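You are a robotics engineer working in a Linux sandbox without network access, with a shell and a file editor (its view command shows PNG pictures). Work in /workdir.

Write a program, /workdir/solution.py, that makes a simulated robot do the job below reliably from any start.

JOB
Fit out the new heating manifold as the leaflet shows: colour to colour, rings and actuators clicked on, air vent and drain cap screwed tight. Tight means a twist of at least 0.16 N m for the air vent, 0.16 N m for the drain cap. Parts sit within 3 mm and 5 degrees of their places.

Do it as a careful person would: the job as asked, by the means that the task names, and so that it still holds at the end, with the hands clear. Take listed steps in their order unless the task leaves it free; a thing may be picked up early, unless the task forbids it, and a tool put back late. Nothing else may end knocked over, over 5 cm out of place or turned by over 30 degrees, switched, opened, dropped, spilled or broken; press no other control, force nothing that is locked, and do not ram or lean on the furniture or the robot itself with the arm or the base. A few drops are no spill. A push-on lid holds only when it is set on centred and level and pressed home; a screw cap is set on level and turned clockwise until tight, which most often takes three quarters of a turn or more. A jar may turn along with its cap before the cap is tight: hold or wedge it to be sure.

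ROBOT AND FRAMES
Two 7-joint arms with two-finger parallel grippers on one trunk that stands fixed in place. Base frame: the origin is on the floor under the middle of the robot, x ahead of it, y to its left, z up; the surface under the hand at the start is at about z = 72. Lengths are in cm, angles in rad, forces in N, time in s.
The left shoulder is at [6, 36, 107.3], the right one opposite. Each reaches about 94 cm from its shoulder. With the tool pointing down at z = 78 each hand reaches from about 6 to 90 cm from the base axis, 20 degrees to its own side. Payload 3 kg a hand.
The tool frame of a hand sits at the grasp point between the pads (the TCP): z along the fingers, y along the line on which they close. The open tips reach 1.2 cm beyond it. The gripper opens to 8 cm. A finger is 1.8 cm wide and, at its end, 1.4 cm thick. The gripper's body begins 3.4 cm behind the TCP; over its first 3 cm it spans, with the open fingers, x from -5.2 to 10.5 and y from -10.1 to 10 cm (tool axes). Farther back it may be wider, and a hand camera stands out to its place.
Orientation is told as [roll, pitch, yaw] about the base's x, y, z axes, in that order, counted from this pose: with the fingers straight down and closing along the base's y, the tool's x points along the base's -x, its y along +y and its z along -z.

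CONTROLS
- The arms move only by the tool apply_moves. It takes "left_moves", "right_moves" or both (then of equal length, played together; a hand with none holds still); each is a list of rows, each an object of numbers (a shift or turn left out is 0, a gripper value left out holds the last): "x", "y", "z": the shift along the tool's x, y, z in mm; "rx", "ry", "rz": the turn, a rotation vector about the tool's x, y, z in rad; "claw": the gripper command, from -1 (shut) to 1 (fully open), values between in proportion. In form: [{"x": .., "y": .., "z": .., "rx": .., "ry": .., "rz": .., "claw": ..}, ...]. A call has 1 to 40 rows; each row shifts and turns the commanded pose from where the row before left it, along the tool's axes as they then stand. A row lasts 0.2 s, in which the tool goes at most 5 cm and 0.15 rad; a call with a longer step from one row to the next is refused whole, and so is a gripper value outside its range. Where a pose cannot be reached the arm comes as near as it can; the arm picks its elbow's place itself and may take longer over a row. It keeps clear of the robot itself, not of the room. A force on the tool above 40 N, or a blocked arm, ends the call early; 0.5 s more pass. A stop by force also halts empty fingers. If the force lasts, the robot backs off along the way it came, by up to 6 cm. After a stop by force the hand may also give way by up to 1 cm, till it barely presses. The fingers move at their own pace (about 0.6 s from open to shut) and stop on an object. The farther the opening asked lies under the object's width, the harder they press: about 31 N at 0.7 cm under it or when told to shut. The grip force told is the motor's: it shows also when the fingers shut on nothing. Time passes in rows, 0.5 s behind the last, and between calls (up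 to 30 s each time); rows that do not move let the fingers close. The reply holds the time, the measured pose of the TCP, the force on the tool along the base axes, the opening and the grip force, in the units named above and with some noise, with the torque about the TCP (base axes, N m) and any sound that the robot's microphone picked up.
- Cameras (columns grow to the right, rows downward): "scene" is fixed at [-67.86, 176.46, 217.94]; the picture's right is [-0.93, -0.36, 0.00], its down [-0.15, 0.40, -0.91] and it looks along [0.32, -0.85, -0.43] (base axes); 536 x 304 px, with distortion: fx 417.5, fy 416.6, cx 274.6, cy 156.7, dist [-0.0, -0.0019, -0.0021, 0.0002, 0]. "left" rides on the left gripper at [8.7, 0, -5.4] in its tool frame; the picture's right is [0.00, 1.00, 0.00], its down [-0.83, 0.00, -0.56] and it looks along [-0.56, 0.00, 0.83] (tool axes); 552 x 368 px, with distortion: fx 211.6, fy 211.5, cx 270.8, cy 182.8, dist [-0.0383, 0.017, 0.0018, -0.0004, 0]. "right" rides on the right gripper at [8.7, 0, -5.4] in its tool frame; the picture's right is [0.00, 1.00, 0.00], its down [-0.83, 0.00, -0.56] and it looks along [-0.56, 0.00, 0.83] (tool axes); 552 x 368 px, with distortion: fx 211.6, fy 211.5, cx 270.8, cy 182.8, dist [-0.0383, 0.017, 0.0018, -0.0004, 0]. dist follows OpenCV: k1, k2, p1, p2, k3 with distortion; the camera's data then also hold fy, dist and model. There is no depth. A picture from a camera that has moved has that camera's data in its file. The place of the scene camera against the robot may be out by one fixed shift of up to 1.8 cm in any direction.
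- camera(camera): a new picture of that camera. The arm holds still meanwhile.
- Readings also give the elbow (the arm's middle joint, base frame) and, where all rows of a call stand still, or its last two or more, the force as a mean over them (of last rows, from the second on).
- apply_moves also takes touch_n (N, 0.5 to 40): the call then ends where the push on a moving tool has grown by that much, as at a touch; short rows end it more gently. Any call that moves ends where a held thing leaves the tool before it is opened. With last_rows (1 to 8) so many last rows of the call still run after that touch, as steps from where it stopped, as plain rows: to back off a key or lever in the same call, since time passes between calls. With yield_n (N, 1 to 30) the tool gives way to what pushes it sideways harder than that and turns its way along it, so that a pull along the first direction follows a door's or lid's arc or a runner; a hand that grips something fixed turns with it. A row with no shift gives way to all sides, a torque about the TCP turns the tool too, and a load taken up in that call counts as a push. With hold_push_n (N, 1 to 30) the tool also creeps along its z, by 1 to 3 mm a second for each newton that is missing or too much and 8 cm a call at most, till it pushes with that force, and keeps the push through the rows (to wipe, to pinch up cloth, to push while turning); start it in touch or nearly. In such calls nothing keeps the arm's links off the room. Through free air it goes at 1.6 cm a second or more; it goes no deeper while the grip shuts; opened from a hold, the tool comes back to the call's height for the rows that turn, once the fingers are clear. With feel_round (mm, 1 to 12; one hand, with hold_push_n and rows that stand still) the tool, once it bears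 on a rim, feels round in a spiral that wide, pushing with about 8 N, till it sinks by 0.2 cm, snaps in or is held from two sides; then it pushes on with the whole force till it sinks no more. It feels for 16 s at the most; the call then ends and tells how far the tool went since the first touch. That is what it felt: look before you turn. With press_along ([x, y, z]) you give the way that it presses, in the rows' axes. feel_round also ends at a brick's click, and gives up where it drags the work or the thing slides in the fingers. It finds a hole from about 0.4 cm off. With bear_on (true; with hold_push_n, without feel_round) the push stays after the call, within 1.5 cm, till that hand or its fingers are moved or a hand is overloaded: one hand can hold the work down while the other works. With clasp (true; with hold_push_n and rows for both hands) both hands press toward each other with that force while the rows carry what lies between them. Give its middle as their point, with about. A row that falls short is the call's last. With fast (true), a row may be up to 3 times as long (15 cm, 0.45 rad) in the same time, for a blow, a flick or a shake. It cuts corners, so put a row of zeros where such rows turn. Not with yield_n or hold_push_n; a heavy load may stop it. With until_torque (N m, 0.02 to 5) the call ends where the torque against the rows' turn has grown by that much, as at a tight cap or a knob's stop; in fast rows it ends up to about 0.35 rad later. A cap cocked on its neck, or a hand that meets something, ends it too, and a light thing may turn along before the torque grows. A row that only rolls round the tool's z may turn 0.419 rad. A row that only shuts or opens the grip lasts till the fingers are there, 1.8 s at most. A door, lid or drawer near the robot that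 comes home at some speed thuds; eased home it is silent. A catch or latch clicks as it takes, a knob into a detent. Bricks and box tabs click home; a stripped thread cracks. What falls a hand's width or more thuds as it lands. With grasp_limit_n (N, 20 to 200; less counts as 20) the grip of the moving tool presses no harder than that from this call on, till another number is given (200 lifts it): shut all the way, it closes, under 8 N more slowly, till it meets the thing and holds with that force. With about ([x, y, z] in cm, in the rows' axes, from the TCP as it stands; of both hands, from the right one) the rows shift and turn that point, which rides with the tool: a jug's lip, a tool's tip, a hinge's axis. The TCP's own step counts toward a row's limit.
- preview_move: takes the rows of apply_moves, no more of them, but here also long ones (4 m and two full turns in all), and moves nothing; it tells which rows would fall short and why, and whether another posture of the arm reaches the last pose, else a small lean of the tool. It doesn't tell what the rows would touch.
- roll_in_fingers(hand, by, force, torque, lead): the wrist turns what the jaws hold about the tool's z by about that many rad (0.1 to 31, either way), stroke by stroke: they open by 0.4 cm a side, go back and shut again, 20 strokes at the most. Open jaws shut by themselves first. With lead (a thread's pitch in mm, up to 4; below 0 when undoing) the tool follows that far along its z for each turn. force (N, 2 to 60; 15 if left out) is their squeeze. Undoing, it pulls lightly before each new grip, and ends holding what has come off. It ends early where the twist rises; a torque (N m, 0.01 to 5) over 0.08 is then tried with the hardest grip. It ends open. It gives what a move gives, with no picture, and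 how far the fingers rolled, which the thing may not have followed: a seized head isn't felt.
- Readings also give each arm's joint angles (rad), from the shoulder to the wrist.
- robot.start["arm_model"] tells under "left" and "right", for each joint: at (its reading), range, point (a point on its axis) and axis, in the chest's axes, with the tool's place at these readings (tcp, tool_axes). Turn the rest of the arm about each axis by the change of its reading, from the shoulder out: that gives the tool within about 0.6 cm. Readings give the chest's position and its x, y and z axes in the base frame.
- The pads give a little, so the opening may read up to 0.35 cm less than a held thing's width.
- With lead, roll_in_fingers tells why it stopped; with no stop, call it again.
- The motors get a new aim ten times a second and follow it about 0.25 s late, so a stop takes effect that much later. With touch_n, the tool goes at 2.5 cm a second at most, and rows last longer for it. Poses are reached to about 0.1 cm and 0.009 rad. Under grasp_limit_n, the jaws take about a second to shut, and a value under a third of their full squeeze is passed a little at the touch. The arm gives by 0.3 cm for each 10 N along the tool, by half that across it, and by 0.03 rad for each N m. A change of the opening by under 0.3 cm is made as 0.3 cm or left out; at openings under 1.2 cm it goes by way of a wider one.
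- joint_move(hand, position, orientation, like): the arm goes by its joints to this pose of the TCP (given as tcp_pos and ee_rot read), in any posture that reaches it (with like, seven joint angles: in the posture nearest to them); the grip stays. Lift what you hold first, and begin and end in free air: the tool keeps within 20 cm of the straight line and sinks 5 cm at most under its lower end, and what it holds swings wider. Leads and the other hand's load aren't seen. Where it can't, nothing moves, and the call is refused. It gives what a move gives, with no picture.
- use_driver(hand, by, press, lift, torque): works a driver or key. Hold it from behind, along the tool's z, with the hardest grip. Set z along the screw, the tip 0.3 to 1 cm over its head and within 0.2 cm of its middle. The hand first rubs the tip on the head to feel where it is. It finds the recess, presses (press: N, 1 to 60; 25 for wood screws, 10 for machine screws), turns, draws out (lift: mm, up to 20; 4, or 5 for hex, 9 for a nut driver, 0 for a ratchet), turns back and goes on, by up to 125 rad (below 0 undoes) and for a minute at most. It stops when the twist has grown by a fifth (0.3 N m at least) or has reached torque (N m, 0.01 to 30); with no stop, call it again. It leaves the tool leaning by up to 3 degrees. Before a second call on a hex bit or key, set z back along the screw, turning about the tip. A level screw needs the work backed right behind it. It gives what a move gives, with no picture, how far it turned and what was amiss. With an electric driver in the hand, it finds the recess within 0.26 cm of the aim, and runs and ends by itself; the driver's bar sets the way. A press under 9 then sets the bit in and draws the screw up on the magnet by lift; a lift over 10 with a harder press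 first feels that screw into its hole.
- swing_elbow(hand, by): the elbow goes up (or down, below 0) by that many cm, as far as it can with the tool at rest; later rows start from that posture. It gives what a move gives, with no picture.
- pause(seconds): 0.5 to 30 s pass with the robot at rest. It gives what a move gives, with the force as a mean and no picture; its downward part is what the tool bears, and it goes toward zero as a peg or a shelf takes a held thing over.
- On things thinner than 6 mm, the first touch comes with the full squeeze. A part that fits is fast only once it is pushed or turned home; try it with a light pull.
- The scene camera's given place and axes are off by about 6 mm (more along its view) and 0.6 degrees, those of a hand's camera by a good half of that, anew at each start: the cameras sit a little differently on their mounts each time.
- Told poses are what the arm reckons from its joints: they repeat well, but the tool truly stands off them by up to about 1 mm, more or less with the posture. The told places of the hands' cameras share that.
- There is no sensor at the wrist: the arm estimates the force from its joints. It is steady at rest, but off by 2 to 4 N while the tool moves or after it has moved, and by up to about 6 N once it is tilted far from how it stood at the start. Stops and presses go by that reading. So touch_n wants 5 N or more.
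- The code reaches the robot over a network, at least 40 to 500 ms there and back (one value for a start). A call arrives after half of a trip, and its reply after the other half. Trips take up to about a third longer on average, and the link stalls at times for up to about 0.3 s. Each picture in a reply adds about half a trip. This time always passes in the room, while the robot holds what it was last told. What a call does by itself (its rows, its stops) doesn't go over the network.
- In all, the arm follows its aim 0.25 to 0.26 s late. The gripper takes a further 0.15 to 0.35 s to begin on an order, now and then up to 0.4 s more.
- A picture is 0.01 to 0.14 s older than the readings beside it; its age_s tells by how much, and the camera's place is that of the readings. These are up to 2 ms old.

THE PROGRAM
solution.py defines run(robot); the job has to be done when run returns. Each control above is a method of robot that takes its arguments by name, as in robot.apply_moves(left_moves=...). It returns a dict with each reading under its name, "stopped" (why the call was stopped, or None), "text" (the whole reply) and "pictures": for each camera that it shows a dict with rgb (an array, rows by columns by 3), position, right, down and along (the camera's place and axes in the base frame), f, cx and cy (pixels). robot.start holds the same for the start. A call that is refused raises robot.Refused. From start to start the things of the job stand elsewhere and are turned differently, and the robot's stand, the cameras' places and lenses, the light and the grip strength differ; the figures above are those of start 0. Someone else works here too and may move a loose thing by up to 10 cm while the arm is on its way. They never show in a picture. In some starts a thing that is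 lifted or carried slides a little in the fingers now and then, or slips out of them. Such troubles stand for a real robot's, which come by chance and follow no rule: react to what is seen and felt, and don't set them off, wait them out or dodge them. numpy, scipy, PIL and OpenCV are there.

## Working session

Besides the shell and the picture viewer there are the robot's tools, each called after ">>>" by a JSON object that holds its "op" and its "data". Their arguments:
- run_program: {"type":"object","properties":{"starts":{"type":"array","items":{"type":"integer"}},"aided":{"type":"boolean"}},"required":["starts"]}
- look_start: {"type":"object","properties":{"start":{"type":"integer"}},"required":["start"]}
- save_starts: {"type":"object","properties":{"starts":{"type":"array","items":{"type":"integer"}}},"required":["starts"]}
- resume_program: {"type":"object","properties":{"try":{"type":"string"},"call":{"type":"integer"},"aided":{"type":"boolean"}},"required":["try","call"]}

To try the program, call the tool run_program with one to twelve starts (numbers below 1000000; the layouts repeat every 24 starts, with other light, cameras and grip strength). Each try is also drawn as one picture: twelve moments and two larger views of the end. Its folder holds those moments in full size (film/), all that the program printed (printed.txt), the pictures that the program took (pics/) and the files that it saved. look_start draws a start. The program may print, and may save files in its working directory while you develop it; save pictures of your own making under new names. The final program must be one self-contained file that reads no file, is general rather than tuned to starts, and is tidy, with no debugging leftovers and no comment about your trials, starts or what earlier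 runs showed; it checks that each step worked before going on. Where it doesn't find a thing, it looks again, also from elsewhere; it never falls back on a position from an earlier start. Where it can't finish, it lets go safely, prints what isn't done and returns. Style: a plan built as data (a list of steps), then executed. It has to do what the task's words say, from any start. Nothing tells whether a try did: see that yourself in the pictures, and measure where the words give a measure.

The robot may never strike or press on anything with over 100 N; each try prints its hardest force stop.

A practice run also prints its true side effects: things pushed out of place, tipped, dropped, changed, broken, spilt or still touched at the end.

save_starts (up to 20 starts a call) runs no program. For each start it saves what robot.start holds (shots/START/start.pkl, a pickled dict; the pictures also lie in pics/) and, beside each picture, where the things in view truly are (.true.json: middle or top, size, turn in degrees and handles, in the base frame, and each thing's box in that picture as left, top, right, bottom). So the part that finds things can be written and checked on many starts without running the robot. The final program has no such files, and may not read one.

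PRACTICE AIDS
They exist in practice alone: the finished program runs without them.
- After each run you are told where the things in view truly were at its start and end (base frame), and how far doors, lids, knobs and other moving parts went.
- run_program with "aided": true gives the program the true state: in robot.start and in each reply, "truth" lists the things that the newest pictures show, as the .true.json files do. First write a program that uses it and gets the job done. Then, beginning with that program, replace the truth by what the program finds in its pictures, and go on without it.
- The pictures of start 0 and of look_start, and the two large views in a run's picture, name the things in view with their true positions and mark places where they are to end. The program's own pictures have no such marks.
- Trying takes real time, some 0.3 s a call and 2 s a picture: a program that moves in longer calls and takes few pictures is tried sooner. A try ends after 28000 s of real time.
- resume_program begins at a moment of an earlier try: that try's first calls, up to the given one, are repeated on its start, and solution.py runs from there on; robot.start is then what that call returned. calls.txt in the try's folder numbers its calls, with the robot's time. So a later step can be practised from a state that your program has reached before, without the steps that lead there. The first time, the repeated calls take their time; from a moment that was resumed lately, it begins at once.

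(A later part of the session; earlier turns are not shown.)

```bash
cd /workdir && wc -l src/*.py && cat src/g_fitter.py
```

```text
  159 src/a_solids.py
  147 src/b_models.py
  228 src/c_vision.py
  227 src/d_world.py
  355 src/e_planner.py
  123 src/f_arm.py
  455 src/g_fitter.py
 1694 total


# ---------------------------------------------------------------- doing the job

@dataclass(frozen=True)
class Step:
    """Fit a part of this kind to the seat at (x, y) in the manifold's frame."""
    kind: Kind
    x: float
    y: float


PLAN = ([Step(CAP, RETURN, STUD), Step(VENT, SUPPLY, STUD)]
        + [Step(kind, bar, y) for kind, bar in ((METER, SUPPLY), (RING, SUPPLY), (INSERT, RETURN))
           for y, _ in CIRCUITS.values()]
        + [Step(ACTUATORS[name], RETURN, y) for name, (y, _) in CIRCUITS.items()]
        + [Step(RED_DIAL, SUPPLY, WELL), Step(BLUE_DIAL, RETURN, WELL)])

# Places (x, y, z, yaw, pitch) from which the left hand looks over the table; the right hand's are mirrored.
LOOKOUTS = [(66, 6, 92, 0, 0), (72, 14, 90, -0.9, -0.25), (72, 8, 90, 0.9, 0.2), (64, 30, 92, 0, 0),
            (80, 28, 92, 0, 0.15), (72, 40, 92, -1.3, 0.1), (74, 42, 92, 0.7, 0)]
MORE_LOOKOUTS = [(60, 42, 92, -0.5, 0), (58, 20, 90, -1.5, 0.3), (60, 0, 90, 0.3, 0.3), (76, 0, 92, -1.2, 0.2),
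                 (80, 12, 92, -0.3, 0.3), (76, 22, 90, -2.4, 0.2), (84, 40, 92, -0.5, 0.1)]
PARKING = (66, 48, 100, 0, 0)
OVERHEAD = 92
FIRM_PUSH, FULL_PUSH, THREAD_PITCH, TIGHT_TWIST = 20, 28, 0.15, 0.18
ATTEMPTS = 16        # carries and mishaps allowed for one step


def lookout(side, x, y, z, yaw, pitch):
    return pose((x, SIGNS[side] * y, z), turn(UP * SIGNS[side] * yaw) @ turn((0, pitch, 0)) @ DOWN)


def log(*items):  # DEV
    with open("log.txt", "a") as file:  # DEV
        print("  ", *[np.round(item, 2) + 0.0 if isinstance(item, (float, np.ndarray)) else item for item in items], file=file)  # DEV


class Fitter:
    """Carries out the steps with one arm at a time."""

    def __init__(self, robot):
        self.arms = {side: Arm(robot, side) for side in SIGNS}
        self.arm, self.world, self.refused = self.arms["left"], None, []
        self.held = self.hold = self.grips = None    # the part in the fingers, its pose in the tool frame, the grip

    def record(self, what, part, expected):  # DEV
        import pickle  # DEV
        picture = dict(self.arm.last, rgb=cv2.imencode(".jpg", self.arm.last["rgb"], [1, 97])[1])  # DEV
        camera = self.arm.camera  # DEV
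        with open("record.pkl", "ab") as file:  # DEV
            pickle.dump(dict(what=what, picture=picture, camera=(camera.mount, camera.fix, camera.wood), opening=self.arm.opening, tool=self.arm.tool, side=self.arm.side, kind=part.kind.name, expected=expected, manifold=self.world.manifold, others=[(p.kind.name, p.pose, p.fitted) for p in self.world.parts if p is not part]), file)  # DEV

    def record_survey(self, views):  # DEV
        import pickle  # DEV
        with open("surveys.pkl", "ab") as file:  # DEV
            pickle.dump(dict(views=[(dict(v.picture, rgb=cv2.imencode(".jpg", v.picture["rgb"], [1, 95])[1]), (v.camera.mount, v.camera.fix, v.camera.wood)) for v in views], calls=CALLS[0], manifold=self.world.manifold, parts=[(p.kind.name, p.pose, p.fitted) for p in self.world.parts]), file)  # DEV

    # -- getting about

    def go_overhead(self, goal):
        arm = self.arm
        risen = raised(arm.tool, max(OVERHEAD - arm.tool[2, 3], 0))
        if not arm.move(risen, risen, goal):
            raise Trouble("the arm was stopped on its way: " + arm.stopped)

    def park(self):
        self.go_overhead(lookout(self.arm.side, *PARKING))
        if self.arm.is_twisted:
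            log("twisted", self.arm.side, self.arm.joints)  # DEV
            self.arm.untwist()
            log("untwisted", self.arm.joints, self.arm.stopped)  # DEV

    def use(self, side):
        """Make this the working arm, with the other one out of its way."""
        if side != self.arm.side:
            self.park()
            self.arm = self.arms[side]
        if self.arm.is_twisted:
            self.park()
        return self.arm

    def travel(self, goal, opening):
        """Rise, cross and come down to a safe height over the goal."""
        arm = self.arm
        if self.held:
            self.held.pose = arm.tool @ self.hold
        way = between(arm.side, arm.tool, goal, 2.5 if self.held else 3.5)
        levels, safe = Planner(self.world).levels(arm.side, way, {opening, arm.opening}, self.held)
        levels = np.maximum(levels, np.linspace(arm.tool[2, 3], safe, len(way)))
        way, end = [raised(tool, level - tool[2, 3]) for tool, level in zip(way, levels)], raised(goal, safe - goal[2, 3])
        rows = arm.path(way[0], way[0], *way, way[-1], end)
        if not self.held:
            rows[len(arm.path(way[0]))].update(claw(opening))
        if not (arm.play(rows) and arm.trim(end, 0.15)):
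            log("short", end[:3, 3], arm.tool[:3, 3], arm.joints)  # DEV
            if not arm.is_twisted:
                self.refused.append((arm.side, goal))
            raise Trouble("the arm did not get where it was sent " + arm.stopped)

    # -- looking

    def missing(self):
        kinds = [step.kind for step in PLAN]
        for part in self.world.parts:
            kinds.remove(part.kind)
        return kinds

    def scan(self, side, lookouts):
        pictures = []
        for place in lookouts:
            arm = self.use(side)
            self.go_overhead(lookout(side, *place))
            if arm.opening < 7.5:
                arm.open(8)
            pictures.append(arm.picture())
        if arm.camera.wood is None:
            arm.camera.wood = wood_tone(pictures[:3])
        return [View(picture, arm.camera, arm.opening) for picture in pictures]

    def survey(self, step):
        """Look over the table with both hands, from more places if something is not found."""
        views = {side: [] for side in sorted(SIGNS, key=lambda side: (side == self.arm.side) != bool(self.world))}
        for lookouts in (LOOKOUTS, MORE_LOOKOUTS):
            for side in views:
                views[side] += self.scan(side, lookouts)
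            everything = views["right"] + views["left"]
            rough = spot_manifold(everything)
            if rough is None:
                continue
            if not self.world:
                self.world = World(calibrate(calibrate(rough, views["left"]), views["right"]))
            elif not self.world.track_manifold(everything):
                self.world.move_manifold(rough)
                self.world.track_manifold(everything)
            self.world.review(everything)
            known = list(self.world.parts)  # DEV
            self.record_survey(everything)  # DEV
            if step.kind in self.missing():
                self.world.search_seat(step.kind, self.seat(step), everything)
            self.world.search(self.missing(), everything)
            log("survey", self.world.manifold[:3, 3], "missing", [kind.name for kind in self.missing()])  # DEV
            [log("  new", part.kind.name, part.middle, np.degrees(part.tilt), np.array(part.score)) for part in self.world.parts if part not in known]  # DEV
            if not self.missing():
                return
        if not self.world:
            raise Trouble("the manifold is not to be seen")

    def watch_hold(self, view):
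        """Measure how the part now sits in the fingers."""
        part = self.held
        part.pose = self.arm.tool @ self.hold
        expected = part.pose  # DEV
        self.record("hold", part, expected)  # DEV
        share = self.world.track(part, view, HELD)
        log("hold", share, "shift", part.middle - Part(part.kind, expected).middle, "tilt", part.pose[:2, 2] - expected[:2, 2], "q", self.arm.joints)  # DEV
        if share < -0.12:
            raise Trouble(f"the {part.kind.name} does not sit in the fingers as it should")
        self.hold = np.linalg.inv(self.arm.tool) @ part.pose

    # -- taking, setting down and dragging

    def hover(self, transfer):
        """Bring the hand over the part; False if the arm cannot make the carry."""
        arm = self.use(transfer.side)
        for goals in ([transfer.pick], [transfer.pick, transfer.place]):
            if not arm.reaches(*goals):
                log("refused", len(goals), arm.joints)  # DEV
                self.refused.append((arm.side, goals[-1]))
                return False
        self.travel(transfer.pick, transfer.grips.opening)
        return True

    def close_in(self, transfer):
        """Measure the part under the hand; the tool pose at which to meet it, or None to plan anew."""
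        arm, part = self.arm, transfer.part
        view, before = arm.look(), part.pose
        self.record("pick", part, before)  # DEV
        share = self.world.track(part, view, RESTING if part.at_rest else LEANING)
        log("pick", share, view.outline_match(part.solids, self.world.scene([part])), "shift", part.middle - Part(part.kind, before).middle, "tilt", part.pose[:, 2][:3] - before[:3, 2], "q", arm.joints)  # DEV
        if self.world.reconsider(part, [view]):
            return None
        if share < 0.08 or self.world.has_changed(view):
            raise Trouble(f"things have moved near the {part.kind.name}")
        if view.is_reversed(part):
            part.pose = part.reversed
            return None
        pick = onto(before, part.pose) @ transfer.pick
        return pick if np.linalg.norm(pick[:3, 3] - transfer.pick[:3, 3]) < 0.4 else None

    def take(self, part, grips, pick):
        """Grip the part; if that fails it is forgotten, to be looked for afresh."""
        arm = self.arm
        if arm.lower(pick, tries=3) and arm.trim(pick):
            arm.open(0)
            log("grip", arm.opening, "of", grips.width, "off", arm.tool[:3, 3] - pick[:3, 3], "F", arm.force)  # DEV
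            if -0.25 < arm.opening - grips.width < 0.45:
                self.held, self.hold, self.grips = part, np.linalg.inv(grips.tools[0]), grips
                return
            arm.open(grips.opening)
        log("no grip", arm.tool[:3, 3] - pick[:3, 3], arm.stopped)  # DEV
        self.refused.append((arm.side, pick))
        self.world.parts.remove(part)
        raise Trouble(f"the fingers did not close on the {part.kind.name}")

    def let_go(self):
        self.held.pose = self.arm.tool @ self.hold
        self.held = None
        self.arm.open(self.grips.opening)

    def set_down(self, transfer):
        arm, part = self.arm, self.held
        self.travel(transfer.place, arm.opening)
        self.watch_hold(arm.look())
        place = onto(part.pose, transfer.target) @ arm.tool
        arm.trim(raised(place, arm.tool[2, 3] - place[2, 3]), 0.15)
        arm.lower(raised(place, 0.8))
        arm.lower(raised(place, -0.05), 0.15, 5, tries=3)
        log("down", arm.tool[:3, 3] - place[:3, 3], arm.stopped[-30:], "F", arm.force)  # DEV
        if arm.tool[2, 3] > place[2, 3] + 0.6:
            self.refused.append((arm.side, transfer.place))
            raise Trouble(f"something is in the way of setting the {part.kind.name} down")
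        self.let_go()
        self.world.settle(part)

    def drag(self, transfer, pick):
        """Press the shut fingers lightly on the part and slide it along."""
        arm = self.arm
        arm.lower(raised(pick, 0.6))
        arm.lower(raised(pick, -0.7), 0.15, 5)
        log("drag from", arm.tool[:3, 3] - pick[:3, 3], arm.force)  # DEV
        goal = transfer.place @ np.linalg.inv(transfer.pick) @ arm.tool
        arm.play(rows_along([arm.tool] * 4 + list(between(arm.side, arm.tool, goal, 0.3))),
                 hold_push_n=6, press_along=arm.downward)
        log("drag to", arm.tool[:3, 3] - goal[:3, 3], arm.force, arm.stopped)  # DEV
        transfer.part.pose = transfer.target

    def free_hand(self):
        """After a trouble: if the part is still in the fingers, set it down where there is room."""
        arm, part = self.arm, self.held
        if part and abs(arm.opening - self.grips.width) < 0.5 and "left the tool" not in arm.stopped:
            planner = Planner(self.world, self.refused)
            grips = replace(self.grips, tools=np.linalg.inv(self.hold)[None])
            transfers = [transfer for rest in RESTS
                         for transfer in sorted(planner.set_down(arm.side, part, grips, arm.tool[None], rest), key=cheapest)]
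            try:
                if transfers:
                    self.set_down(transfers[0])
            except Trouble as trouble:
                print(f"{part.kind.name}: {trouble}")
                return self.free_hand()
            if self.held:
                arm.lower(raised(arm.tool, BOARD_TOP - arm.tool[2, 3]), 0.3, 6)
        if self.held:
            self.let_go()

    # -- fitting

    def seat(self, step):
        return pose(within(self.world.manifold, np.array([step.x, step.y, step.kind.seat])))

    def aim(self, step, transfer):
        """Hold the part just over its seat, as the camera sees both."""
        arm, part = self.arm, self.held
        home = onto(transfer.place @ self.hold, self.seat(step)) @ transfer.place
        self.travel(home, arm.opening)
        rim = Planner(self.world).rim(part, self.seat(step))
        for _ in range(3):
            if not arm.lower(raised(home, rim + 1.2), tries=3):
                raise Trouble("something stands over its seat")
            view = arm.look()
            self.watch_hold(view)
            if not self.world.track_manifold([view]):
                raise Trouble("the manifold has moved")
            guess, home = home, self.home(step)
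            if abs(home - guess).max() < 0.3:
                break
        arm.trim(raised(home, rim + 0.4), 0.04)

    def home(self, step):
        """The tool pose that has the held part home on its seat."""
        return onto(self.arm.tool @ self.hold, self.seat(step)) @ self.arm.tool

    def enter(self, step, feel):
        """Lower the part till it bears; False if it stays on a rim, even after feeling round if that is asked."""
        arm, kind, home = self.arm, step.kind, self.home(step)
        for touch in (6, 9):
            arm.lower(raised(arm.tool, home[2, 3] - arm.tool[2, 3] - 0.1), 0.2, touch)
            log("touch", kind.seat + arm.tool[2, 3] - home[2, 3], arm.tool[:2, 3] - home[:2, 3], "F", arm.force, arm.heard)  # DEV
            if arm.tool[2, 3] - home[2, 3] < kind.mouth - kind.seat:
                return True
        if feel:
            arm.play([{}] * 8, hold_push_n=8, feel_round=4, press_along=arm.downward)
            log("felt", kind.seat + arm.tool[2, 3] - home[2, 3], arm.tool[:2, 3] - home[:2, 3], arm.stopped)  # DEV
        return arm.tool[2, 3] - home[2, 3] < kind.mouth - kind.seat

    def press(self, done):
        """Push straight down in small steps, giving way sideways, till it snaps, is done or bears the full push.

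        Takes the load off again, and tells how high the tool stood and how hard it pushed."""
        arm = self.arm
        start, calm, sent = arm.tool[:3, 3], arm.force, np.zeros(3)
        inward, load = unit((shoulder(arm.side) - start) * (1, 1, 0)), np.zeros(3)
        for _ in range(24):
            if "snap" in arm.heard or load[2] > FULL_PUSH or done(arm.tool[2, 3], load[2]):
                break
            push = (0.25 if load[2] < FIRM_PUSH else 0.15) * (0.15 * inward - UP) + 0.008 * load * (1, 1, 0)
            if not arm.shift(push):
                return arm.tool[2, 3], np.inf
            sent, load = sent + push, arm.force - calm
        height = arm.tool[2, 3]
        log("press", height - start[2], "load", load, "sent", sent, arm.heard)  # DEV
        arm.shift(0.9 * (arm.tool[:3, 3] - start - sent))
        return height, load[2]

    def press_held(self, step):
        """Push the held part home; True if it clicked or came to a firm stop just there."""
        home, clicks = self.home(step)[2, 3], step.kind.fastening == "click"
        height, load = self.press(lambda height, load: height < home + 0.1 and load > FIRM_PUSH and not clicks)
        log("pressed", height - home, load)  # DEV
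        return "snap" in self.arm.heard if clicks else load > FIRM_PUSH and abs(height - home) < 0.2

    def press_top(self, transfer):
        """Push a started part home with the fingertips; True if it clicked or bore the full push just there."""
        home = transfer.place[2, 3] - HOVER
        self.arm.lower(raised(transfer.pick, 0.3))
        self.arm.lower(raised(transfer.place, -HOVER), 0.2, 6)
        height, load = self.press(lambda height, load: height < home - 0.5)
        log("pushed", height - home, load, self.arm.tool[:2, 3] - transfer.place[:2, 3])  # DEV
        return "snap" in self.arm.heard or load > FULL_PUSH and abs(height - home) < 0.35

    def screw(self, step):
        """Turn the part clockwise, stroke by stroke; True once it has stood a firm twist in three strokes out of four."""
        arm, start, firm = self.arm, self.arm.tool, []
        pivot, angle = (start @ self.hold)[:3, 3], STROKE * 2 * np.pi / len(SPINS)
        sink, height = THREAD_PITCH * angle / (2 * np.pi), pivot[2] - self.seat(step)[2, 3]
        for stroke in range(18):
            drop = min(0.1 + stroke * sink, height + 0.1)
            arc = [raised(nudged(start, np.r_[0, 0, 0, -UP * angle * share], pivot), -drop - sink * share)
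                   for share in np.linspace(0, 1, 17)]
            if stroke:
                back = [tool for tool in arc if (turn_vector(tool[:3, :3] @ arm.tool[:3, :3].T) @ UP) > 0.02]
                arm.play(rows_along([arm.tool] + back[::-1]))
                arm.trim(arc[0], 0.04)
                arm.open(0)
            arm.play(rows_along([arm.tool] + arc[1:]), until_torque=0.6)
            halted, torque = "torque grew" in arm.stopped, arm.torque[2]
            force = arm.force  # DEV
            arm.open(self.grips.opening)
            firm.append(halted or torque - arm.torque[2] > TIGHT_TWIST)
            log("stroke", stroke, arm.tool[2, 3] - start[2, 3], "T", torque, "open", arm.torque[2], "twist", torque - arm.torque[2], "F", force, arm.force, halted, arm.heard)  # DEV
            if sum(firm[-4:]) == 3:
                return True
        return False

    def fit(self, step, transfer):
        """Fasten the held part on its seat and let go of it; True if it felt fast."""
        inside = self.held.stands_on(self.seat(step))
        for feel in (False, False, True):
            if not inside:
                self.aim(step, transfer)
                inside = self.enter(step, feel)
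        if not inside:
            raise Trouble("it found no way into its seat")
        fast = self.screw(step) if step.kind.fastening == "screw" else self.press_held(step)
        self.let_go()
        return fast

    def stands_proud(self, part, step):
        """Draw the hand back and see how far the part stands over its seat."""
        arm = self.arm
        self.travel(arm.tool, arm.opening)
        view = arm.look()
        if not self.world.track_manifold([view]):
            raise Trouble("the manifold has moved")
        part.pose, part.at_rest = self.seat(step), False
        self.record("seated", part, part.pose)  # DEV
        share = self.world.track(part, view, SEATED)
        log("seated", share, "proud", part.pose[2, 3] - self.seat(step)[2, 3])  # DEV
        if share < 0:
            raise Trouble("it is not to be seen on its seat")
        return part.pose[2, 3] - self.seat(step)[2, 3]

    def advance(self, step):
        """Make one carry toward the step; True once the step is done."""
        seat = self.seat(step)
        parts = [part for part in self.world.parts if part.kind is step.kind and not part.fitted]
        parts = [part for part in parts if self.world.on_manifold(part.middle)] or parts
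        transfer = Planner(self.world, self.refused).next_transfer(parts, seat)
        if not transfer:
            self.refused.clear()
            raise Trouble(f"no {step.kind.name} can be taken")
        log(">>", transfer.part.kind.name, transfer.side, transfer.part.middle, transfer.way, transfer.target[:3, 3], transfer.cost, "lean", np.degrees(np.arccos(-transfer.pick[2, 2] * 0.99999)), np.degrees(np.arccos(-transfer.place[2, 2] * 0.99999)), "calls", CALLS[0])  # DEV
        if not self.hover(transfer):
            return False
        part, arm = transfer.part, self.arm
        pick = transfer.pick if part.stands_on(seat) else self.close_in(transfer)
        if pick is None:
            return False
        arm.trim(raised(pick, arm.tool[2, 3] - pick[2, 3]))
        arm.heard = ""
        if transfer.way == "drag":
            self.drag(transfer, pick)
            self.survey(step)
            return False
        if transfer.way == "push":
            fast, leeway = self.press_top(transfer), 0.35
        else:
            self.take(part, transfer.grips, pick)
            if transfer.way == "set down":
                self.set_down(transfer)
                return False
            fast, leeway = self.fit(step, transfer), 0.22 if step.kind.crown else 0.35
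        if self.stands_proud(part, step) < leeway and fast:
            part.pose, part.fitted = self.seat(step), True
        return part.fitted

    def carry_out(self, step):
        """Work at the step till it is done, looking afresh after each trouble; False if it is no use."""
        stale, troubles = not self.world, []
        for _ in range(ATTEMPTS):
            try:
                if stale:
                    self.survey(step)
                stale = False
                if self.advance(step):
                    return True
            except (Trouble, self.arm.robot.Refused) as trouble:
                print(f"{step.kind.name}: {trouble}")
                log("!!", step.kind.name, str(trouble), self.arm.tool[:3, 3], "calls", CALLS[0])  # DEV
                self.free_hand()
                stale = True
                troubles.append(str(trouble))
                if troubles.count(troubles[-1]) > 4:
                    break
        return False


CALLS = [0]  # DEV
def run(robot):
    class Counter:  # DEV
        def __getattr__(self, name, robot=robot):  # DEV
            CALLS[0] += name in ("apply_moves", "camera", "preview_move", "joint_move")  # DEV
            return getattr(robot, name)  # DEV
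    robot = Counter()  # DEV
    fitter = Fitter(robot)
    left = list(PLAN)
    while left and fitter.carry_out(left[0]):
        left.pop(0)
    if left:
        print("Not done:", ", ".join(step.kind.name for step in left))
    try:
        fitter.park()
    except (Trouble, robot.Refused) as trouble:
        print("The arm is not parked:", trouble)
```

```bash
cd /workdir && cat src/b_models.py
```

```text
# ---------------------------------------------------------------- the kit and the hand

BOARD_TOP, BOARD_THICKNESS = 72.9, 0.9
CIRCUITS = {"red": (7.5, RED), "yellow": (2.5, YELLOW), "green": (-2.5, GREEN), "blue": (-7.5, BLUE)}
SUPPLY, RETURN, WELL, STUD = 4.0, -4.0, 13.5, -13.5


def manifold_solids():
    """The bare manifold; its frame lies on the board under its middle, x from return to supply."""
    groups = [box((-2.3, 2.3), (-9.6, 9.6), (3.3, 3.6), PALE)]
    for x, colour in ((RETURN, BLUE), (SUPPLY, RED)):
        groups += [box((x - 1.68, x + 1.68), (-15.55, 15.5), (1.0, 4.4), PALE),
                   box((-7.75, 7.75), np.sign(x) * np.array([9.75, 11.75]), (0, 0.85), PALE),
                   stack((1.33, 4.4, 5.0, colour), (0.94, 5.0, 6.0, BRASS), at=(x, WELL, 0)),
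                   stack((1.29, 4.4, 4.95, BRASS), (0.52, 4.95, 5.9, BRASS), at=(x, STUD, 0)),
                   placed(stack((1.45, 15.5, 16.2, BRASS), (1.3, 16.2, 17.2, colour)),
                          pose((x, 0, 2.7), turn((-np.pi / 2, 0, 0))))]
        groups += [placed(stack((1.05, 5.68, 6.2, BRASS), (0.8, 6.2, 7.1, BRASS)),
                          pose((0, y, 2.7), turn((0, np.sign(x) * np.pi / 2, 0))))
                   for y, _ in CIRCUITS.values()]
    for y, colour in CIRCUITS.values():
        groups += [box((-1.08, 1.08), (y - 2.0, y + 2.0), (3.6, 3.62), colour),
                   stack((1.49, 4.4, 6.0, BRASS), at=(SUPPLY, y, 0)),
                   stack((1.8, 4.4, 4.95, colour), (1.8, 4.95, 5.05, BRASS), (1.45, 5.05, 6.0, BRASS),
                         at=(RETURN, y, 0))]
    return join(groups)


MANIFOLD = manifold_solids()
BOARD = box((-18.3, 10.4), (-39.1, 40.1), (-BOARD_THICKNESS, 0), WOOD)
TABLE_TOP = box((-23.5, 50), (-59, 60), (-4, -BOARD_THICKNESS), TABLE)
LEAFLET = join([placed(box((0, 0.4), (-20.5, 21.5), (0, 32.7), PALE), pose((11.5, 0, -0.9), turn((0, 0.62, 0)))),
                box((11.7, 30.7), (-20.5, 21.5), (-0.9, -0.7), PALE)])
HOLDERS = join([stack((1.25, 0, 0.6, WOOD), at=(x, y, 0)) for x in (-14.2, -7.4, -0.6, 6.2) for y in (-22.5, 23.5)]
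               + [stack((0.8, 0, 1.2, WOOD), at=(x, 37.1, 0)) for x in (-7.4, -0.6)])
BENCH = join([BOARD, TABLE_TOP, LEAFLET, HOLDERS])


@dataclass(eq=False)
class Kind:
    """A sort of part. Heights count from its foot; seat and mouth from the board."""
    name: str
    shape: np.ndarray
    marks: dict          # colour -> height of the patch by which the part is spotted
    side_rests: tuple    # tilts in which it can lie
    grips: tuple         # heights at which it may be gripped
    width: float         # width between the fingers
    fastening: str       # push, click or screw
    mouth: float         # height of its foot under which it is surely past its seat's rims
    seat: float          # height of its foot when it is home
    crown: tuple = None  # height of the face on which fingertips can push it, and their opening for that
    bore: tuple = None   # if its ends differ by a bore alone: radii that lie inside and outside that bore

    @property
    def height(self):
        return (self.shape["at"][:, 2] + self.shape["half"][:, 2]).max()

    @property
    def radius(self):
        return self.shape["half"][:, 0].max()

    @property
    def girth(self):
        """The largest radius near the heights at which it is gripped."""
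        near = abs(self.shape["at"][:, 2] - self.grips[0]) < self.shape["half"][:, 2] + 0.5
        return self.shape["half"][near, 0].max()

    @property
    def waist(self):
        """The heights between which it has that radius."""
        drums = self.shape[self.shape["half"][:, 0] == self.girth]
        return (drums["at"][:, 2] - drums["half"][:, 2]).min(), (drums["at"][:, 2] + drums["half"][:, 2]).max()


def actuator(name):
    colour = CIRCUITS[name][1]
    shape = stack((1.88, 0, 2.7, PALE), (1.88, 2.7, 4.7, colour), (1.65, 4.7, 5.0, colour), (0.75, 5.0, 5.2, PALE))
    return Kind(name + " actuator", shape, {colour: 3.9}, (90,), (4.1, 3.2), 3.7, "click", 5.8, 5.1, (5.2, 0))


def thermometer(name, colour):
    shape = stack((0.4, 0, 1.6, PALE), (1.8, 1.6, 2.78, colour), (1.5, 2.78, 2.8, PALE))
    return Kind(name + " thermometer", shape,
                {colour: 2.2, PALE: 2.7}, (49, 90), (2.25,), 3.5, "push", 5.72, 4.4, (2.8, 0))


CAP = Kind("drain cap", stack((1.37, 0, 1.8, BLACK)),
           {BLACK: 0.9}, (90,), (1.1,), 2.68, "screw", 5.72, 5.05, bore=(0.3, 1.1))
VENT = Kind("air vent", stack((1.0, 0, 1.4, BRASS), (1.48, 1.4, 4.3, BRASS), (0.42, 4.3, 5.1, BLACK)),
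            {BRASS: 2.6}, (90,), (3.4, 2.7), 3.0, "screw", 5.72, 5.05)
METER = Kind("flow meter", stack((0.7, 0, 0.5, BRASS), (0.72, 0.5, 0.75, BLACK), (0.7, 0.75, 1.6, BRASS),
                                 (1.03, 1.6, 2.4, BLACK), (0.62, 2.4, 4.4, PALE), (0.62, 4.4, 4.65, RED),
                                 (0.62, 4.65, 5.7, PALE)),
             {PALE: 4.0, BLACK: 2.0}, (78, 97), (4.6, 3.8), 1.2, "push", 5.72, 4.4, (5.7, 0))
RING = Kind("locking ring", stack((1.45, 0, 1.6, RED)),
            {RED: 0.8}, (90,), (1.0,), 2.8, "click", 7.6, 6.0, (1.6, 1.9), (0.88, 1.27))
INSERT = Kind("valve insert", stack((0.68, 0, 0.15, BRASS), (0.8, 0.15, 0.55, BRASS), (0.82, 0.55, 0.8, BLACK),
                                    (0.8, 0.8, 1.6, BRASS), (1.1, 1.6, 2.7, BRASS), (0.18, 2.7, 3.1, PALE)),
              {BRASS: 1.9}, (154, 80), (2.2, 2.5), 1.95, "push", 5.72, 4.4, (2.7, 0.9))
ACTUATORS = {name: actuator(name) for name in CIRCUITS}
RED_DIAL, BLUE_DIAL = thermometer("red", RED), thermometer("blue", BLUE)


@dataclass(eq=False)
class Part:
    kind: Kind
    pose: np.ndarray     # foot and axes in the base frame
    fitted: bool = False
    at_rest: bool = False    # in one of its kind's resting poses on level ground

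    @property
    def solids(self):
        return placed(self.kind.shape, self.pose)

    @property
    def middle(self):
        return self.pose[:3, 3] + self.pose[:3, 2] * self.kind.height / 2

    @property
    def tilt(self):
        return math.acos(np.clip(self.pose[2, 2], -1, 1))

    @property
    def reversed(self):
        """Its pose when turned end for end in its place."""
        return self.pose @ pose(UP * self.kind.height, np.diag([1.0, -1.0, -1.0]))

    def stands_on(self, seat):
        x, y, z = self.pose[:3, 3] - seat[:3, 3]
        return math.hypot(x, y) < 0.3 and -0.5 < z < 1.5 and self.tilt < 0.12


def hand_solids(opening):
    """Gripper, camera and wrist in the tool frame."""
    groups = [box((-2.0, 2.0), (-10.2, 10.2), (-7.5, -3.4), ANY), box((-3.2, 3.2), (-10.2, 10.2), (-11, -7.5), ANY),
              box((-5.2, -2.0), (-1.8, 1.8), (-8.5, -4.6), ANY), box((3.2, 9.0), (-1.4, 1.4), (-9.5, -7.5), ANY),
              placed(box((-1.4, 1.4), (-1.4, 1.4), (-2.9, -0.1), ANY), pose((8.7, 0, -5.4), turn((0, -0.59, 0)))),
              stack((4.8, -25, -11, ANY))]
    for side in (-1, 1):
        finger = join([box((-0.9, 0.9), (0, side * 1.4), (-0.8, 1.2), ANY),
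                       box((-1.0, 1.0), (side * 0.8, side * 2.6), (-3.4, -2.2), ANY),
                       placed(box((-0.9, 0.9), (0, side * 1.05), (-2.5, 0), ANY),
                              pose((0, side * 0.5, -0.6), turn((side * 0.53, 0, 0))))])
        groups.append(placed(finger, pose((0, side * opening / 2, 0))))
    return join(groups)
```

```bash
cd /workdir && cat src/d_world.py src/f_arm.py
```

```text
# ---------------------------------------------------------------- keeping track

# How freely a part may shift and turn while it is measured.
RESTING, LEANING = (0.3, 0.3, 0.01, 0.003, 0.003, 0.15), (0.3, 0.3, 0.15, 0.15, 0.15, 0.15)
HELD, SEATED = (0.12, 0.12, 0.4, 0.03, 0.03, 0.03), (0.03, 0.03, 0.5, 0.01, 0.01, 0.01)


def headings(tilt):
    return np.arange(0, 2 * np.pi, np.pi / 6) if tilt % 180 else [0]


def nearest(views, point, scene):
    """The closest views that show the point."""
    return sorted((view for view in views if view.shows(point, scene)),
                  key=lambda view: np.linalg.norm(view.eye - point))[:5]


class World:
    """What is known of the table: the poses of the board and the manifold, and the parts that have been found."""

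    def __init__(self, manifold):
        self.board, self.manifold, self.parts = manifold, manifold, []

    def scene(self, without=()):
        return join([placed(MANIFOLD, self.manifold), placed(BENCH, self.board)]
                    + [part.solids for part in self.parts if part not in without])

    def ground(self, points):
        """Height of the board, or of the table beside it, under the points."""
        local = within(np.linalg.inv(self.board), points) - BOARD["at"][0]
        return self.board[2, 3] - BOARD_THICKNESS * (abs(local[..., :2]) > BOARD["half"][0, :2]).any(-1)

    def on_manifold(self, point):
        return gap(placed(MANIFOLD, self.manifold), point) < 2.5

    def resting(self, kind, point, height, tilt, heading):
        """The pose in which a part rests on the ground, with its axis at that height over the point."""
        axes = turn(UP * heading) @ turn((0, tilt, 0))
        shape = kind.shape
        lowest = (shape["at"][:, 2] * math.cos(tilt) - shape["half"][:, 2] * abs(math.cos(tilt))
                  - shape["half"][:, 0] * math.sin(tilt)).min()
        foot = point - axes[:, 2] * height
        foot[2] = self.ground(foot + axes[:, 2] * kind.height / 2) - lowest
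        return pose(foot, axes)

    def settle(self, part):
        """Take a part that was measured close to one of its resting poses as being in it."""
        axis, part.at_rest = part.pose[:3, 2], False
        for tilt in np.radians((0, 180) + part.kind.side_rests):
            rest = self.resting(part.kind, part.middle, part.kind.height / 2, tilt, math.atan2(axis[1], axis[0]))
            if abs(part.tilt - tilt) < 0.12 and abs(Part(part.kind, rest).middle[2] - part.middle[2]) < 0.3:
                part.pose, part.at_rest = rest, True

    def support(self, part, views, scene):
        """Mean area by which the views speak for the part, and its share of the area seen."""
        gain, area = np.transpose([view.evidence(part, scene) for view in views])
        if area.max() < 1.5:
            return 0, 0
        return (gain * area).sum() / area.sum(), gain.sum() / area.sum()

    def patches(self, views, colours):
        """Places above the table where the views agree on a colour that nothing known explains."""
        scene = self.scene()
        grid = np.stack(np.meshgrid(np.arange(-23.5, 24, 0.5), np.arange(-58, 59, 0.5), 0, indexing="ij"), -1)
        grid = within(self.board, grid)
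        grid[..., 2] = self.ground(grid)
        grid = grid + np.arange(0.5, 9, 0.8)[:, None] * UP
        votes, seen = np.zeros(grid.shape[:3] + (ANY + 1,), np.float32), np.full(grid.shape[:3], 0.5)
        for view in views:
            pixel, inside = view.project(grid)
            distance = np.linalg.norm(grid - view.eye, axis=-1)
            inside &= distance < 42
            cell = np.rint(pixel[inside] / 2).astype(int) @ (1, 1000)
            _, sample, back = np.unique(cell, return_index=True, return_inverse=True)
            known = join([scene, view.hand])
            depth, index = (a[back] for a in cast(known, view.eye, unit(grid[inside][sample] - view.eye)))
            odds = view.odds_at(pixel[inside])
            odds[np.arange(len(odds)), known["colour"][index]] = 0
            clear = (distance[inside] < depth) & (index >= 0)
            votes[inside] += odds * clear[:, None]
            seen[inside] += clear
        for colour in colours:
            share = ndimage.gaussian_filter(votes[..., colour] / seen, (1.2, 1.2, 0.6), mode="constant")
            peaks = np.argwhere((share == ndimage.maximum_filter(share, (5, 5, 7))) & (share > 0.22))
            for peak in sorted(map(tuple, peaks), key=lambda peak: -share[peak])[:25]:
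                yield colour, grid[peak]

    def climb(self, part, views, scene):
        """Shift and swivel a part in coarse steps for as long as the views like it better."""
        steps = np.diag([0.7, 0.7, 0, 0, 0, 0.35])[[0, 1, 5] if 0.1 < part.tilt < 3 else [0, 1]]
        best = self.support(part, views, scene)[0], part
        for _ in range(5):
            trials = [Part(part.kind, nudged(part.pose, step, part.middle)) for step in (*steps, *-steps)]
            best = max([best] + [(self.support(trial, views, scene)[0], trial) for trial in trials], key=first)
            if best[1] is part:
                break
            part = best[1]
        return part

    def fit(self, part, views, scene):
        """The part as it suits the views best near its pose; one that lies is also tried end for end."""
        part, fits = self.climb(part, views[:3], scene), []
        trials = [part.pose]
        if 1.2 < part.tilt < 1.9:
            trials.append(nudged(part.pose, np.pi * np.eye(6)[5], part.middle))
        for where in trials:
            for reaches, spread in (((7, 5), (0.6, 0.6, 0.1, 0.03, 0.03, 0.3)), ((3, 2), (0.3, 0.3, 0.2, 0.1, 0.1, 0.1))):
                where = align(part.kind.shape, where, views, scene, spread, reaches)
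            fits.append((self.support(Part(part.kind, where), views, scene)[0], Part(part.kind, where)))
        return max(fits, key=first)

    def guess(self, kind, colour, point, views, scene):
        """The best pose in which a part of that kind could make the colour patch at the point."""
        mark, guesses = kind.marks[colour], []
        for tilt in (0, 180) + kind.side_rests:
            poses = [self.resting(kind, point, mark, math.radians(tilt), heading) for heading in headings(tilt)]
            if self.on_manifold(point):
                poses += [pose(point - where[:3, 2] * mark, where[:3, :3]) for where in poses]
            part = max((Part(kind, where) for where in poses), key=lambda part: self.support(part, views[:3], scene)[0])
            if self.support(part, views, scene)[1] > 0:
                gain, part = self.fit(part, views, scene)
                if gap(scene, part.middle) < math.hypot(kind.radius, kind.height / 2) + 0.3:
                    guesses.append((gain * (1.05 if tilt == 0 else 1), part))
        return max(guesses, key=first, default=(0, None))[1]

    def merit(self, part, views, scene):
        """How well the views bear out the part's pose, by its area and by its outline."""
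        outline = np.mean([view.outline_match(part.solids, scene) for view in views])
        return self.support(part, views, scene)[0] * outline

    def reconsider(self, part, views):
        """Try the part in every resting pose on its spot; True if one suits the views far better and is taken."""
        kind, scene, trials = part.kind, self.scene([part]), []
        for tilt in (0, 180) + kind.side_rests:
            for heading in headings(tilt):
                rest = self.resting(kind, part.middle, kind.height / 2, math.radians(tilt), heading)
                trial = self.climb(Part(kind, rest), views, scene)
                trial.pose = align(kind.shape, trial.pose, views, scene, (0.5, 0.5, 0.05, 0.02, 0.02, 0.3), (8, 5, 3, 2))
                trials.append((self.merit(trial, views, scene) * (1.05 if tilt == 0 else 1), trial))
        merit, best = max(trials, key=first)
        if merit < 1.5 * self.merit(part, views, scene) or self.support(best, views, scene)[1] < 0.35:
            return False
        log("reconsidered", kind.name, part.middle, part.pose[:3, 2], "to", best.middle, best.pose[:3, 2], merit, self.merit(part, views, scene))  # DEV
        part.pose = best.pose
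        self.settle(part)
        return True

    def search_seat(self, kind, seat, views):
        """Add a part of this kind if the views show one standing on the seat."""
        scene = self.scene()
        near = nearest(views, raised(seat, kind.height)[:3, 3], scene)
        if near:
            part = Part(kind, align(kind.shape, raised(seat, 0.3), near, scene, SEATED, (7, 5, 3, 2)))
            part.score = self.support(part, near, scene)[1], np.mean([view.outline_match(part.solids, scene) for view in near])  # DEV
            log("on seat?", kind.name, np.array(part.score), part.pose[2, 3] - seat[2, 3])  # DEV
            if part.stands_on(seat) and self.support(part, near, scene)[1] > 0.04:
                self.parts.append(part)

    def search(self, wanted, views):
        """Find parts of the wanted kinds in the views and add them; the best supported go first."""
        wanted, scene, guesses, added = list(wanted), self.scene(), {}, []
        for colour, point in self.patches(views, sorted({colour for kind in wanted for colour in kind.marks})):
            near = nearest(views, point, scene)
            for kind in dict.fromkeys(wanted):
                if colour in kind.marks and len(near) > 1:
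                    guesses[self.guess(kind, colour, point, near, scene)] = near
        guesses.pop(None, None)
        while True:
            scene = self.scene()
            scores = {part: self.support(part, near, scene) for part, near in guesses.items()
                      if part.kind in wanted and gap(scene, part.middle) > 0.3}
            good = [part for part, (_, share) in scores.items() if share > 0.35]
            if not good:
                break
            added.append(max(good, key=lambda part: np.prod(scores[part]) * (0.4 if self.on_manifold(part.middle) else 1)))
            added[-1].score = scores[added[-1]]  # DEV
            self.parts.append(added[-1])
            wanted.remove(added[-1].kind)
        for part in added:
            part.pose = align(part.kind.shape, part.pose, guesses[part], self.scene([part]), (0.3,) * 6, (3, 2, 2))
            part.raw = part.pose  # DEV
            self.settle(part)
            self.reconsider(part, guesses[part][:3])

    def review(self, views):
        """Measure the loose parts anew and forget those that the views no longer bear out."""
        for part in [part for part in self.parts if not part.fitted]:
            scene = self.scene([part])
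            near = nearest(views, part.middle, scene)
            if near:
                part.pose = align(part.kind.shape, part.pose, near, scene, (0.3,) * 6, (5, 3, 2))
                self.settle(part)
            if not near or self.support(part, near, scene)[1] < 0.4:
                self.parts.remove(part)

    def track(self, part, view, spread):
        """Measure a part from close by, and tell how well the view bears it out."""
        scene = self.scene([part])
        part.pose = align(part.kind.shape, part.pose, [view], scene, spread, (8, 5, 3, 2, 2))
        return self.support(part, [view], scene)[1]

    def has_changed(self, view):
        """Whether a loose part that the view should show plainly has gone."""
        for part in self.parts:
            if not part.fitted and np.linalg.norm(part.middle - view.eye) < 28:
                gain, area = view.evidence(part, self.scene([part]))
                if area > 3 and gain < -0.4 * area:
                    log("gone", part.kind.name, part.middle, gain, area)  # DEV
                    return True
        return False

    def move_manifold(self, where):
        for part in self.parts:
            if part.fitted:
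                part.pose = where @ np.linalg.inv(self.manifold) @ part.pose
        self.manifold = where

    def track_manifold(self, views):
        """Measure the manifold anew; False if no view bears it out."""
        rest = self.scene()[len(MANIFOLD):]
        where = align(MANIFOLD, self.manifold, views, rest, (0.3, 0.3, 0.005, 1e-4, 1e-4, 0.01), (8, 5, 3, 2))
        log("outline", max(view.outline_match(placed(MANIFOLD, where), rest) for view in views), where[:3, 3] - self.manifold[:3, 3])  # DEV
        if all(view.outline_match(placed(MANIFOLD, where), rest) < 0.35 for view in views):
            return False
        self.move_manifold(where)
        return True


# ---------------------------------------------------------------- moving

class Trouble(Exception):
    """Something went wrong that a fresh look and another attempt may mend."""


def between(side, start, goal, step=3.5, count=None):
    """Tool poses from start to goal, turning the way round that the last joint allows."""
    ends = []
    for tool in (start, goal):
        axes = tool[:3, :3] @ DOWN
        yaw = math.atan2(axes[1, 0] - axes[0, 1], axes[0, 0] + axes[1, 1])
        yaw += 2 * np.pi * round((bearing(side, tool[:3, 3]) + posture(side, tool)[2] - yaw) / (2 * np.pi))
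        ends.append(np.r_[tool[:3, 3], turn_vector(axes @ turn(-UP * yaw)), yaw])
    count = count or 1 + int(max(np.linalg.norm(ends[1][:3] - ends[0][:3]) / step,
                                 np.linalg.norm(ends[1][3:] - ends[0][3:]) / 0.13))
    return np.array([pose(at[:3], turn(at[3:6]) @ turn(UP * at[6]) @ DOWN) for at in np.linspace(*ends, count + 1)])


def rows_along(tools):
    rows = []
    for before, after in zip(tools, tools[1:]):
        step = np.linalg.inv(before) @ after
        rows.append(dict(zip(("x", "y", "z", "rx", "ry", "rz"),
                             np.r_[10 * step[:3, 3], turn_vector(step[:3, :3])].tolist())))
    return rows


def claw(opening):
    return {"claw": float(np.clip(opening / 4 - 1, -1, 1))}


class Arm:
    """One arm with its gripper and camera, and its latest readings."""

    def __init__(self, robot, side):
        self.robot, self.side = robot, side
        self.heard = ""      # sounds since this was last emptied
        self.read(robot.start)
        self.camera = Camera(np.linalg.inv(self.tool) @ camera_pose(robot.start["pictures"][side]))

    def read(self, reply):
        axes = Rotation.from_euler("xyz", reply[self.side + "_ee_rot"]).as_matrix() @ DOWN
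        self.tool, self.opening = pose(reply[self.side + "_tcp_pos"], axes), reply[self.side + "_gripper_width"]
        self.force, self.torque = (np.array(reply[self.side + name]) for name in ("_ft_force", "_torque"))
        self.joints, self.stopped = np.array(reply[self.side + "_joint angles"]), reply["stopped"] or ""
        self.heard += reply.get("heard") or ""

    @property
    def downward(self):
        """Straight down, in the tool's axes."""
        return (-self.tool[2, :3]).tolist()

    @property
    def is_twisted(self):
        """Whether the elbow has wandered far from its place over the line from shoulder to wrist."""
        return abs(self.joints[2]) > 0.9

    def untwist(self):
        """Bring the elbow back up, with the tool ending where it is."""
        swing = -SIGNS[self.side] * bearing(self.side, self.tool[:3, 3])
        self.read(self.robot.joint_move(hand=self.side, position=self.tool[:3, 3].tolist(),
                                        orientation=Rotation.from_matrix(self.tool[:3, :3] @ DOWN).as_euler("xyz").tolist(),
                                        like=[swing, 0.15, 0, 2.0, 0, 1.0, swing]))

    def play(self, rows, **options):
        """Run the rows; False if they were stopped."""
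        for start in range(0, len(rows), 40):
            self.read(self.robot.apply_moves(**{self.side + "_moves": rows[start:start + 40]}, **options))
            if "left the tool" in self.stopped:
                raise Trouble("the part slipped out of the fingers")
            if self.stopped:
                return False
        return True

    def path(self, *goals):
        """The rows that lead through the goals; a goal given twice makes a halt."""
        tools = [self.tool]
        for goal in goals:
            tools += list(between(self.side, tools[-1], goal)[1:])
        return rows_along(tools)

    def move(self, *goals):
        return self.play(self.path(*goals))

    def trim(self, goal, tolerance=0.06):
        """Take out what the arm has fallen short of a goal in free air; False if it stays well off."""
        for _ in range(3):
            if np.linalg.norm(goal[:3, 3] - self.tool[:3, 3]) < tolerance or not self.move(goal):
                break
        return not self.stopped and np.linalg.norm(goal[:3, 3] - self.tool[:3, 3]) < tolerance + 0.2

    def shift(self, by):
        return self.play(rows_along([self.tool, pose(by) @ self.tool]))

    def lower(self, goal, step=0.5, touch=9, tries=1):
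        """Go straight to the goal; False if something was met. More tries go on past a touch that is not felt again."""
        for _ in range(tries):
            before = self.tool[:3, 3]
            if self.play(rows_along(between(self.side, self.tool, goal, step)), touch_n=touch):
                return True
            if min(np.linalg.norm(self.tool[:3, 3] - point) for point in (before, goal[:3, 3])) < 0.3:
                break
        return False

    def open(self, opening):
        return self.play([claw(opening)])

    def reaches(self, *goals):
        tools = [self.tool]
        for goal in goals:
            tools += list(between(self.side, tools[-1], goal, count=4)[1:])
        return "fall short" not in self.robot.preview_move(**{self.side + "_moves": rows_along(tools)})["text"]

    def picture(self):
        return self.robot.camera(camera=self.side)["pictures"][self.side]

    def look(self):
        self.last = self.picture()  # DEV
        return View(self.last, self.camera, self.opening)  # DEV
        return View(self.picture(), self.camera, self.opening)
```

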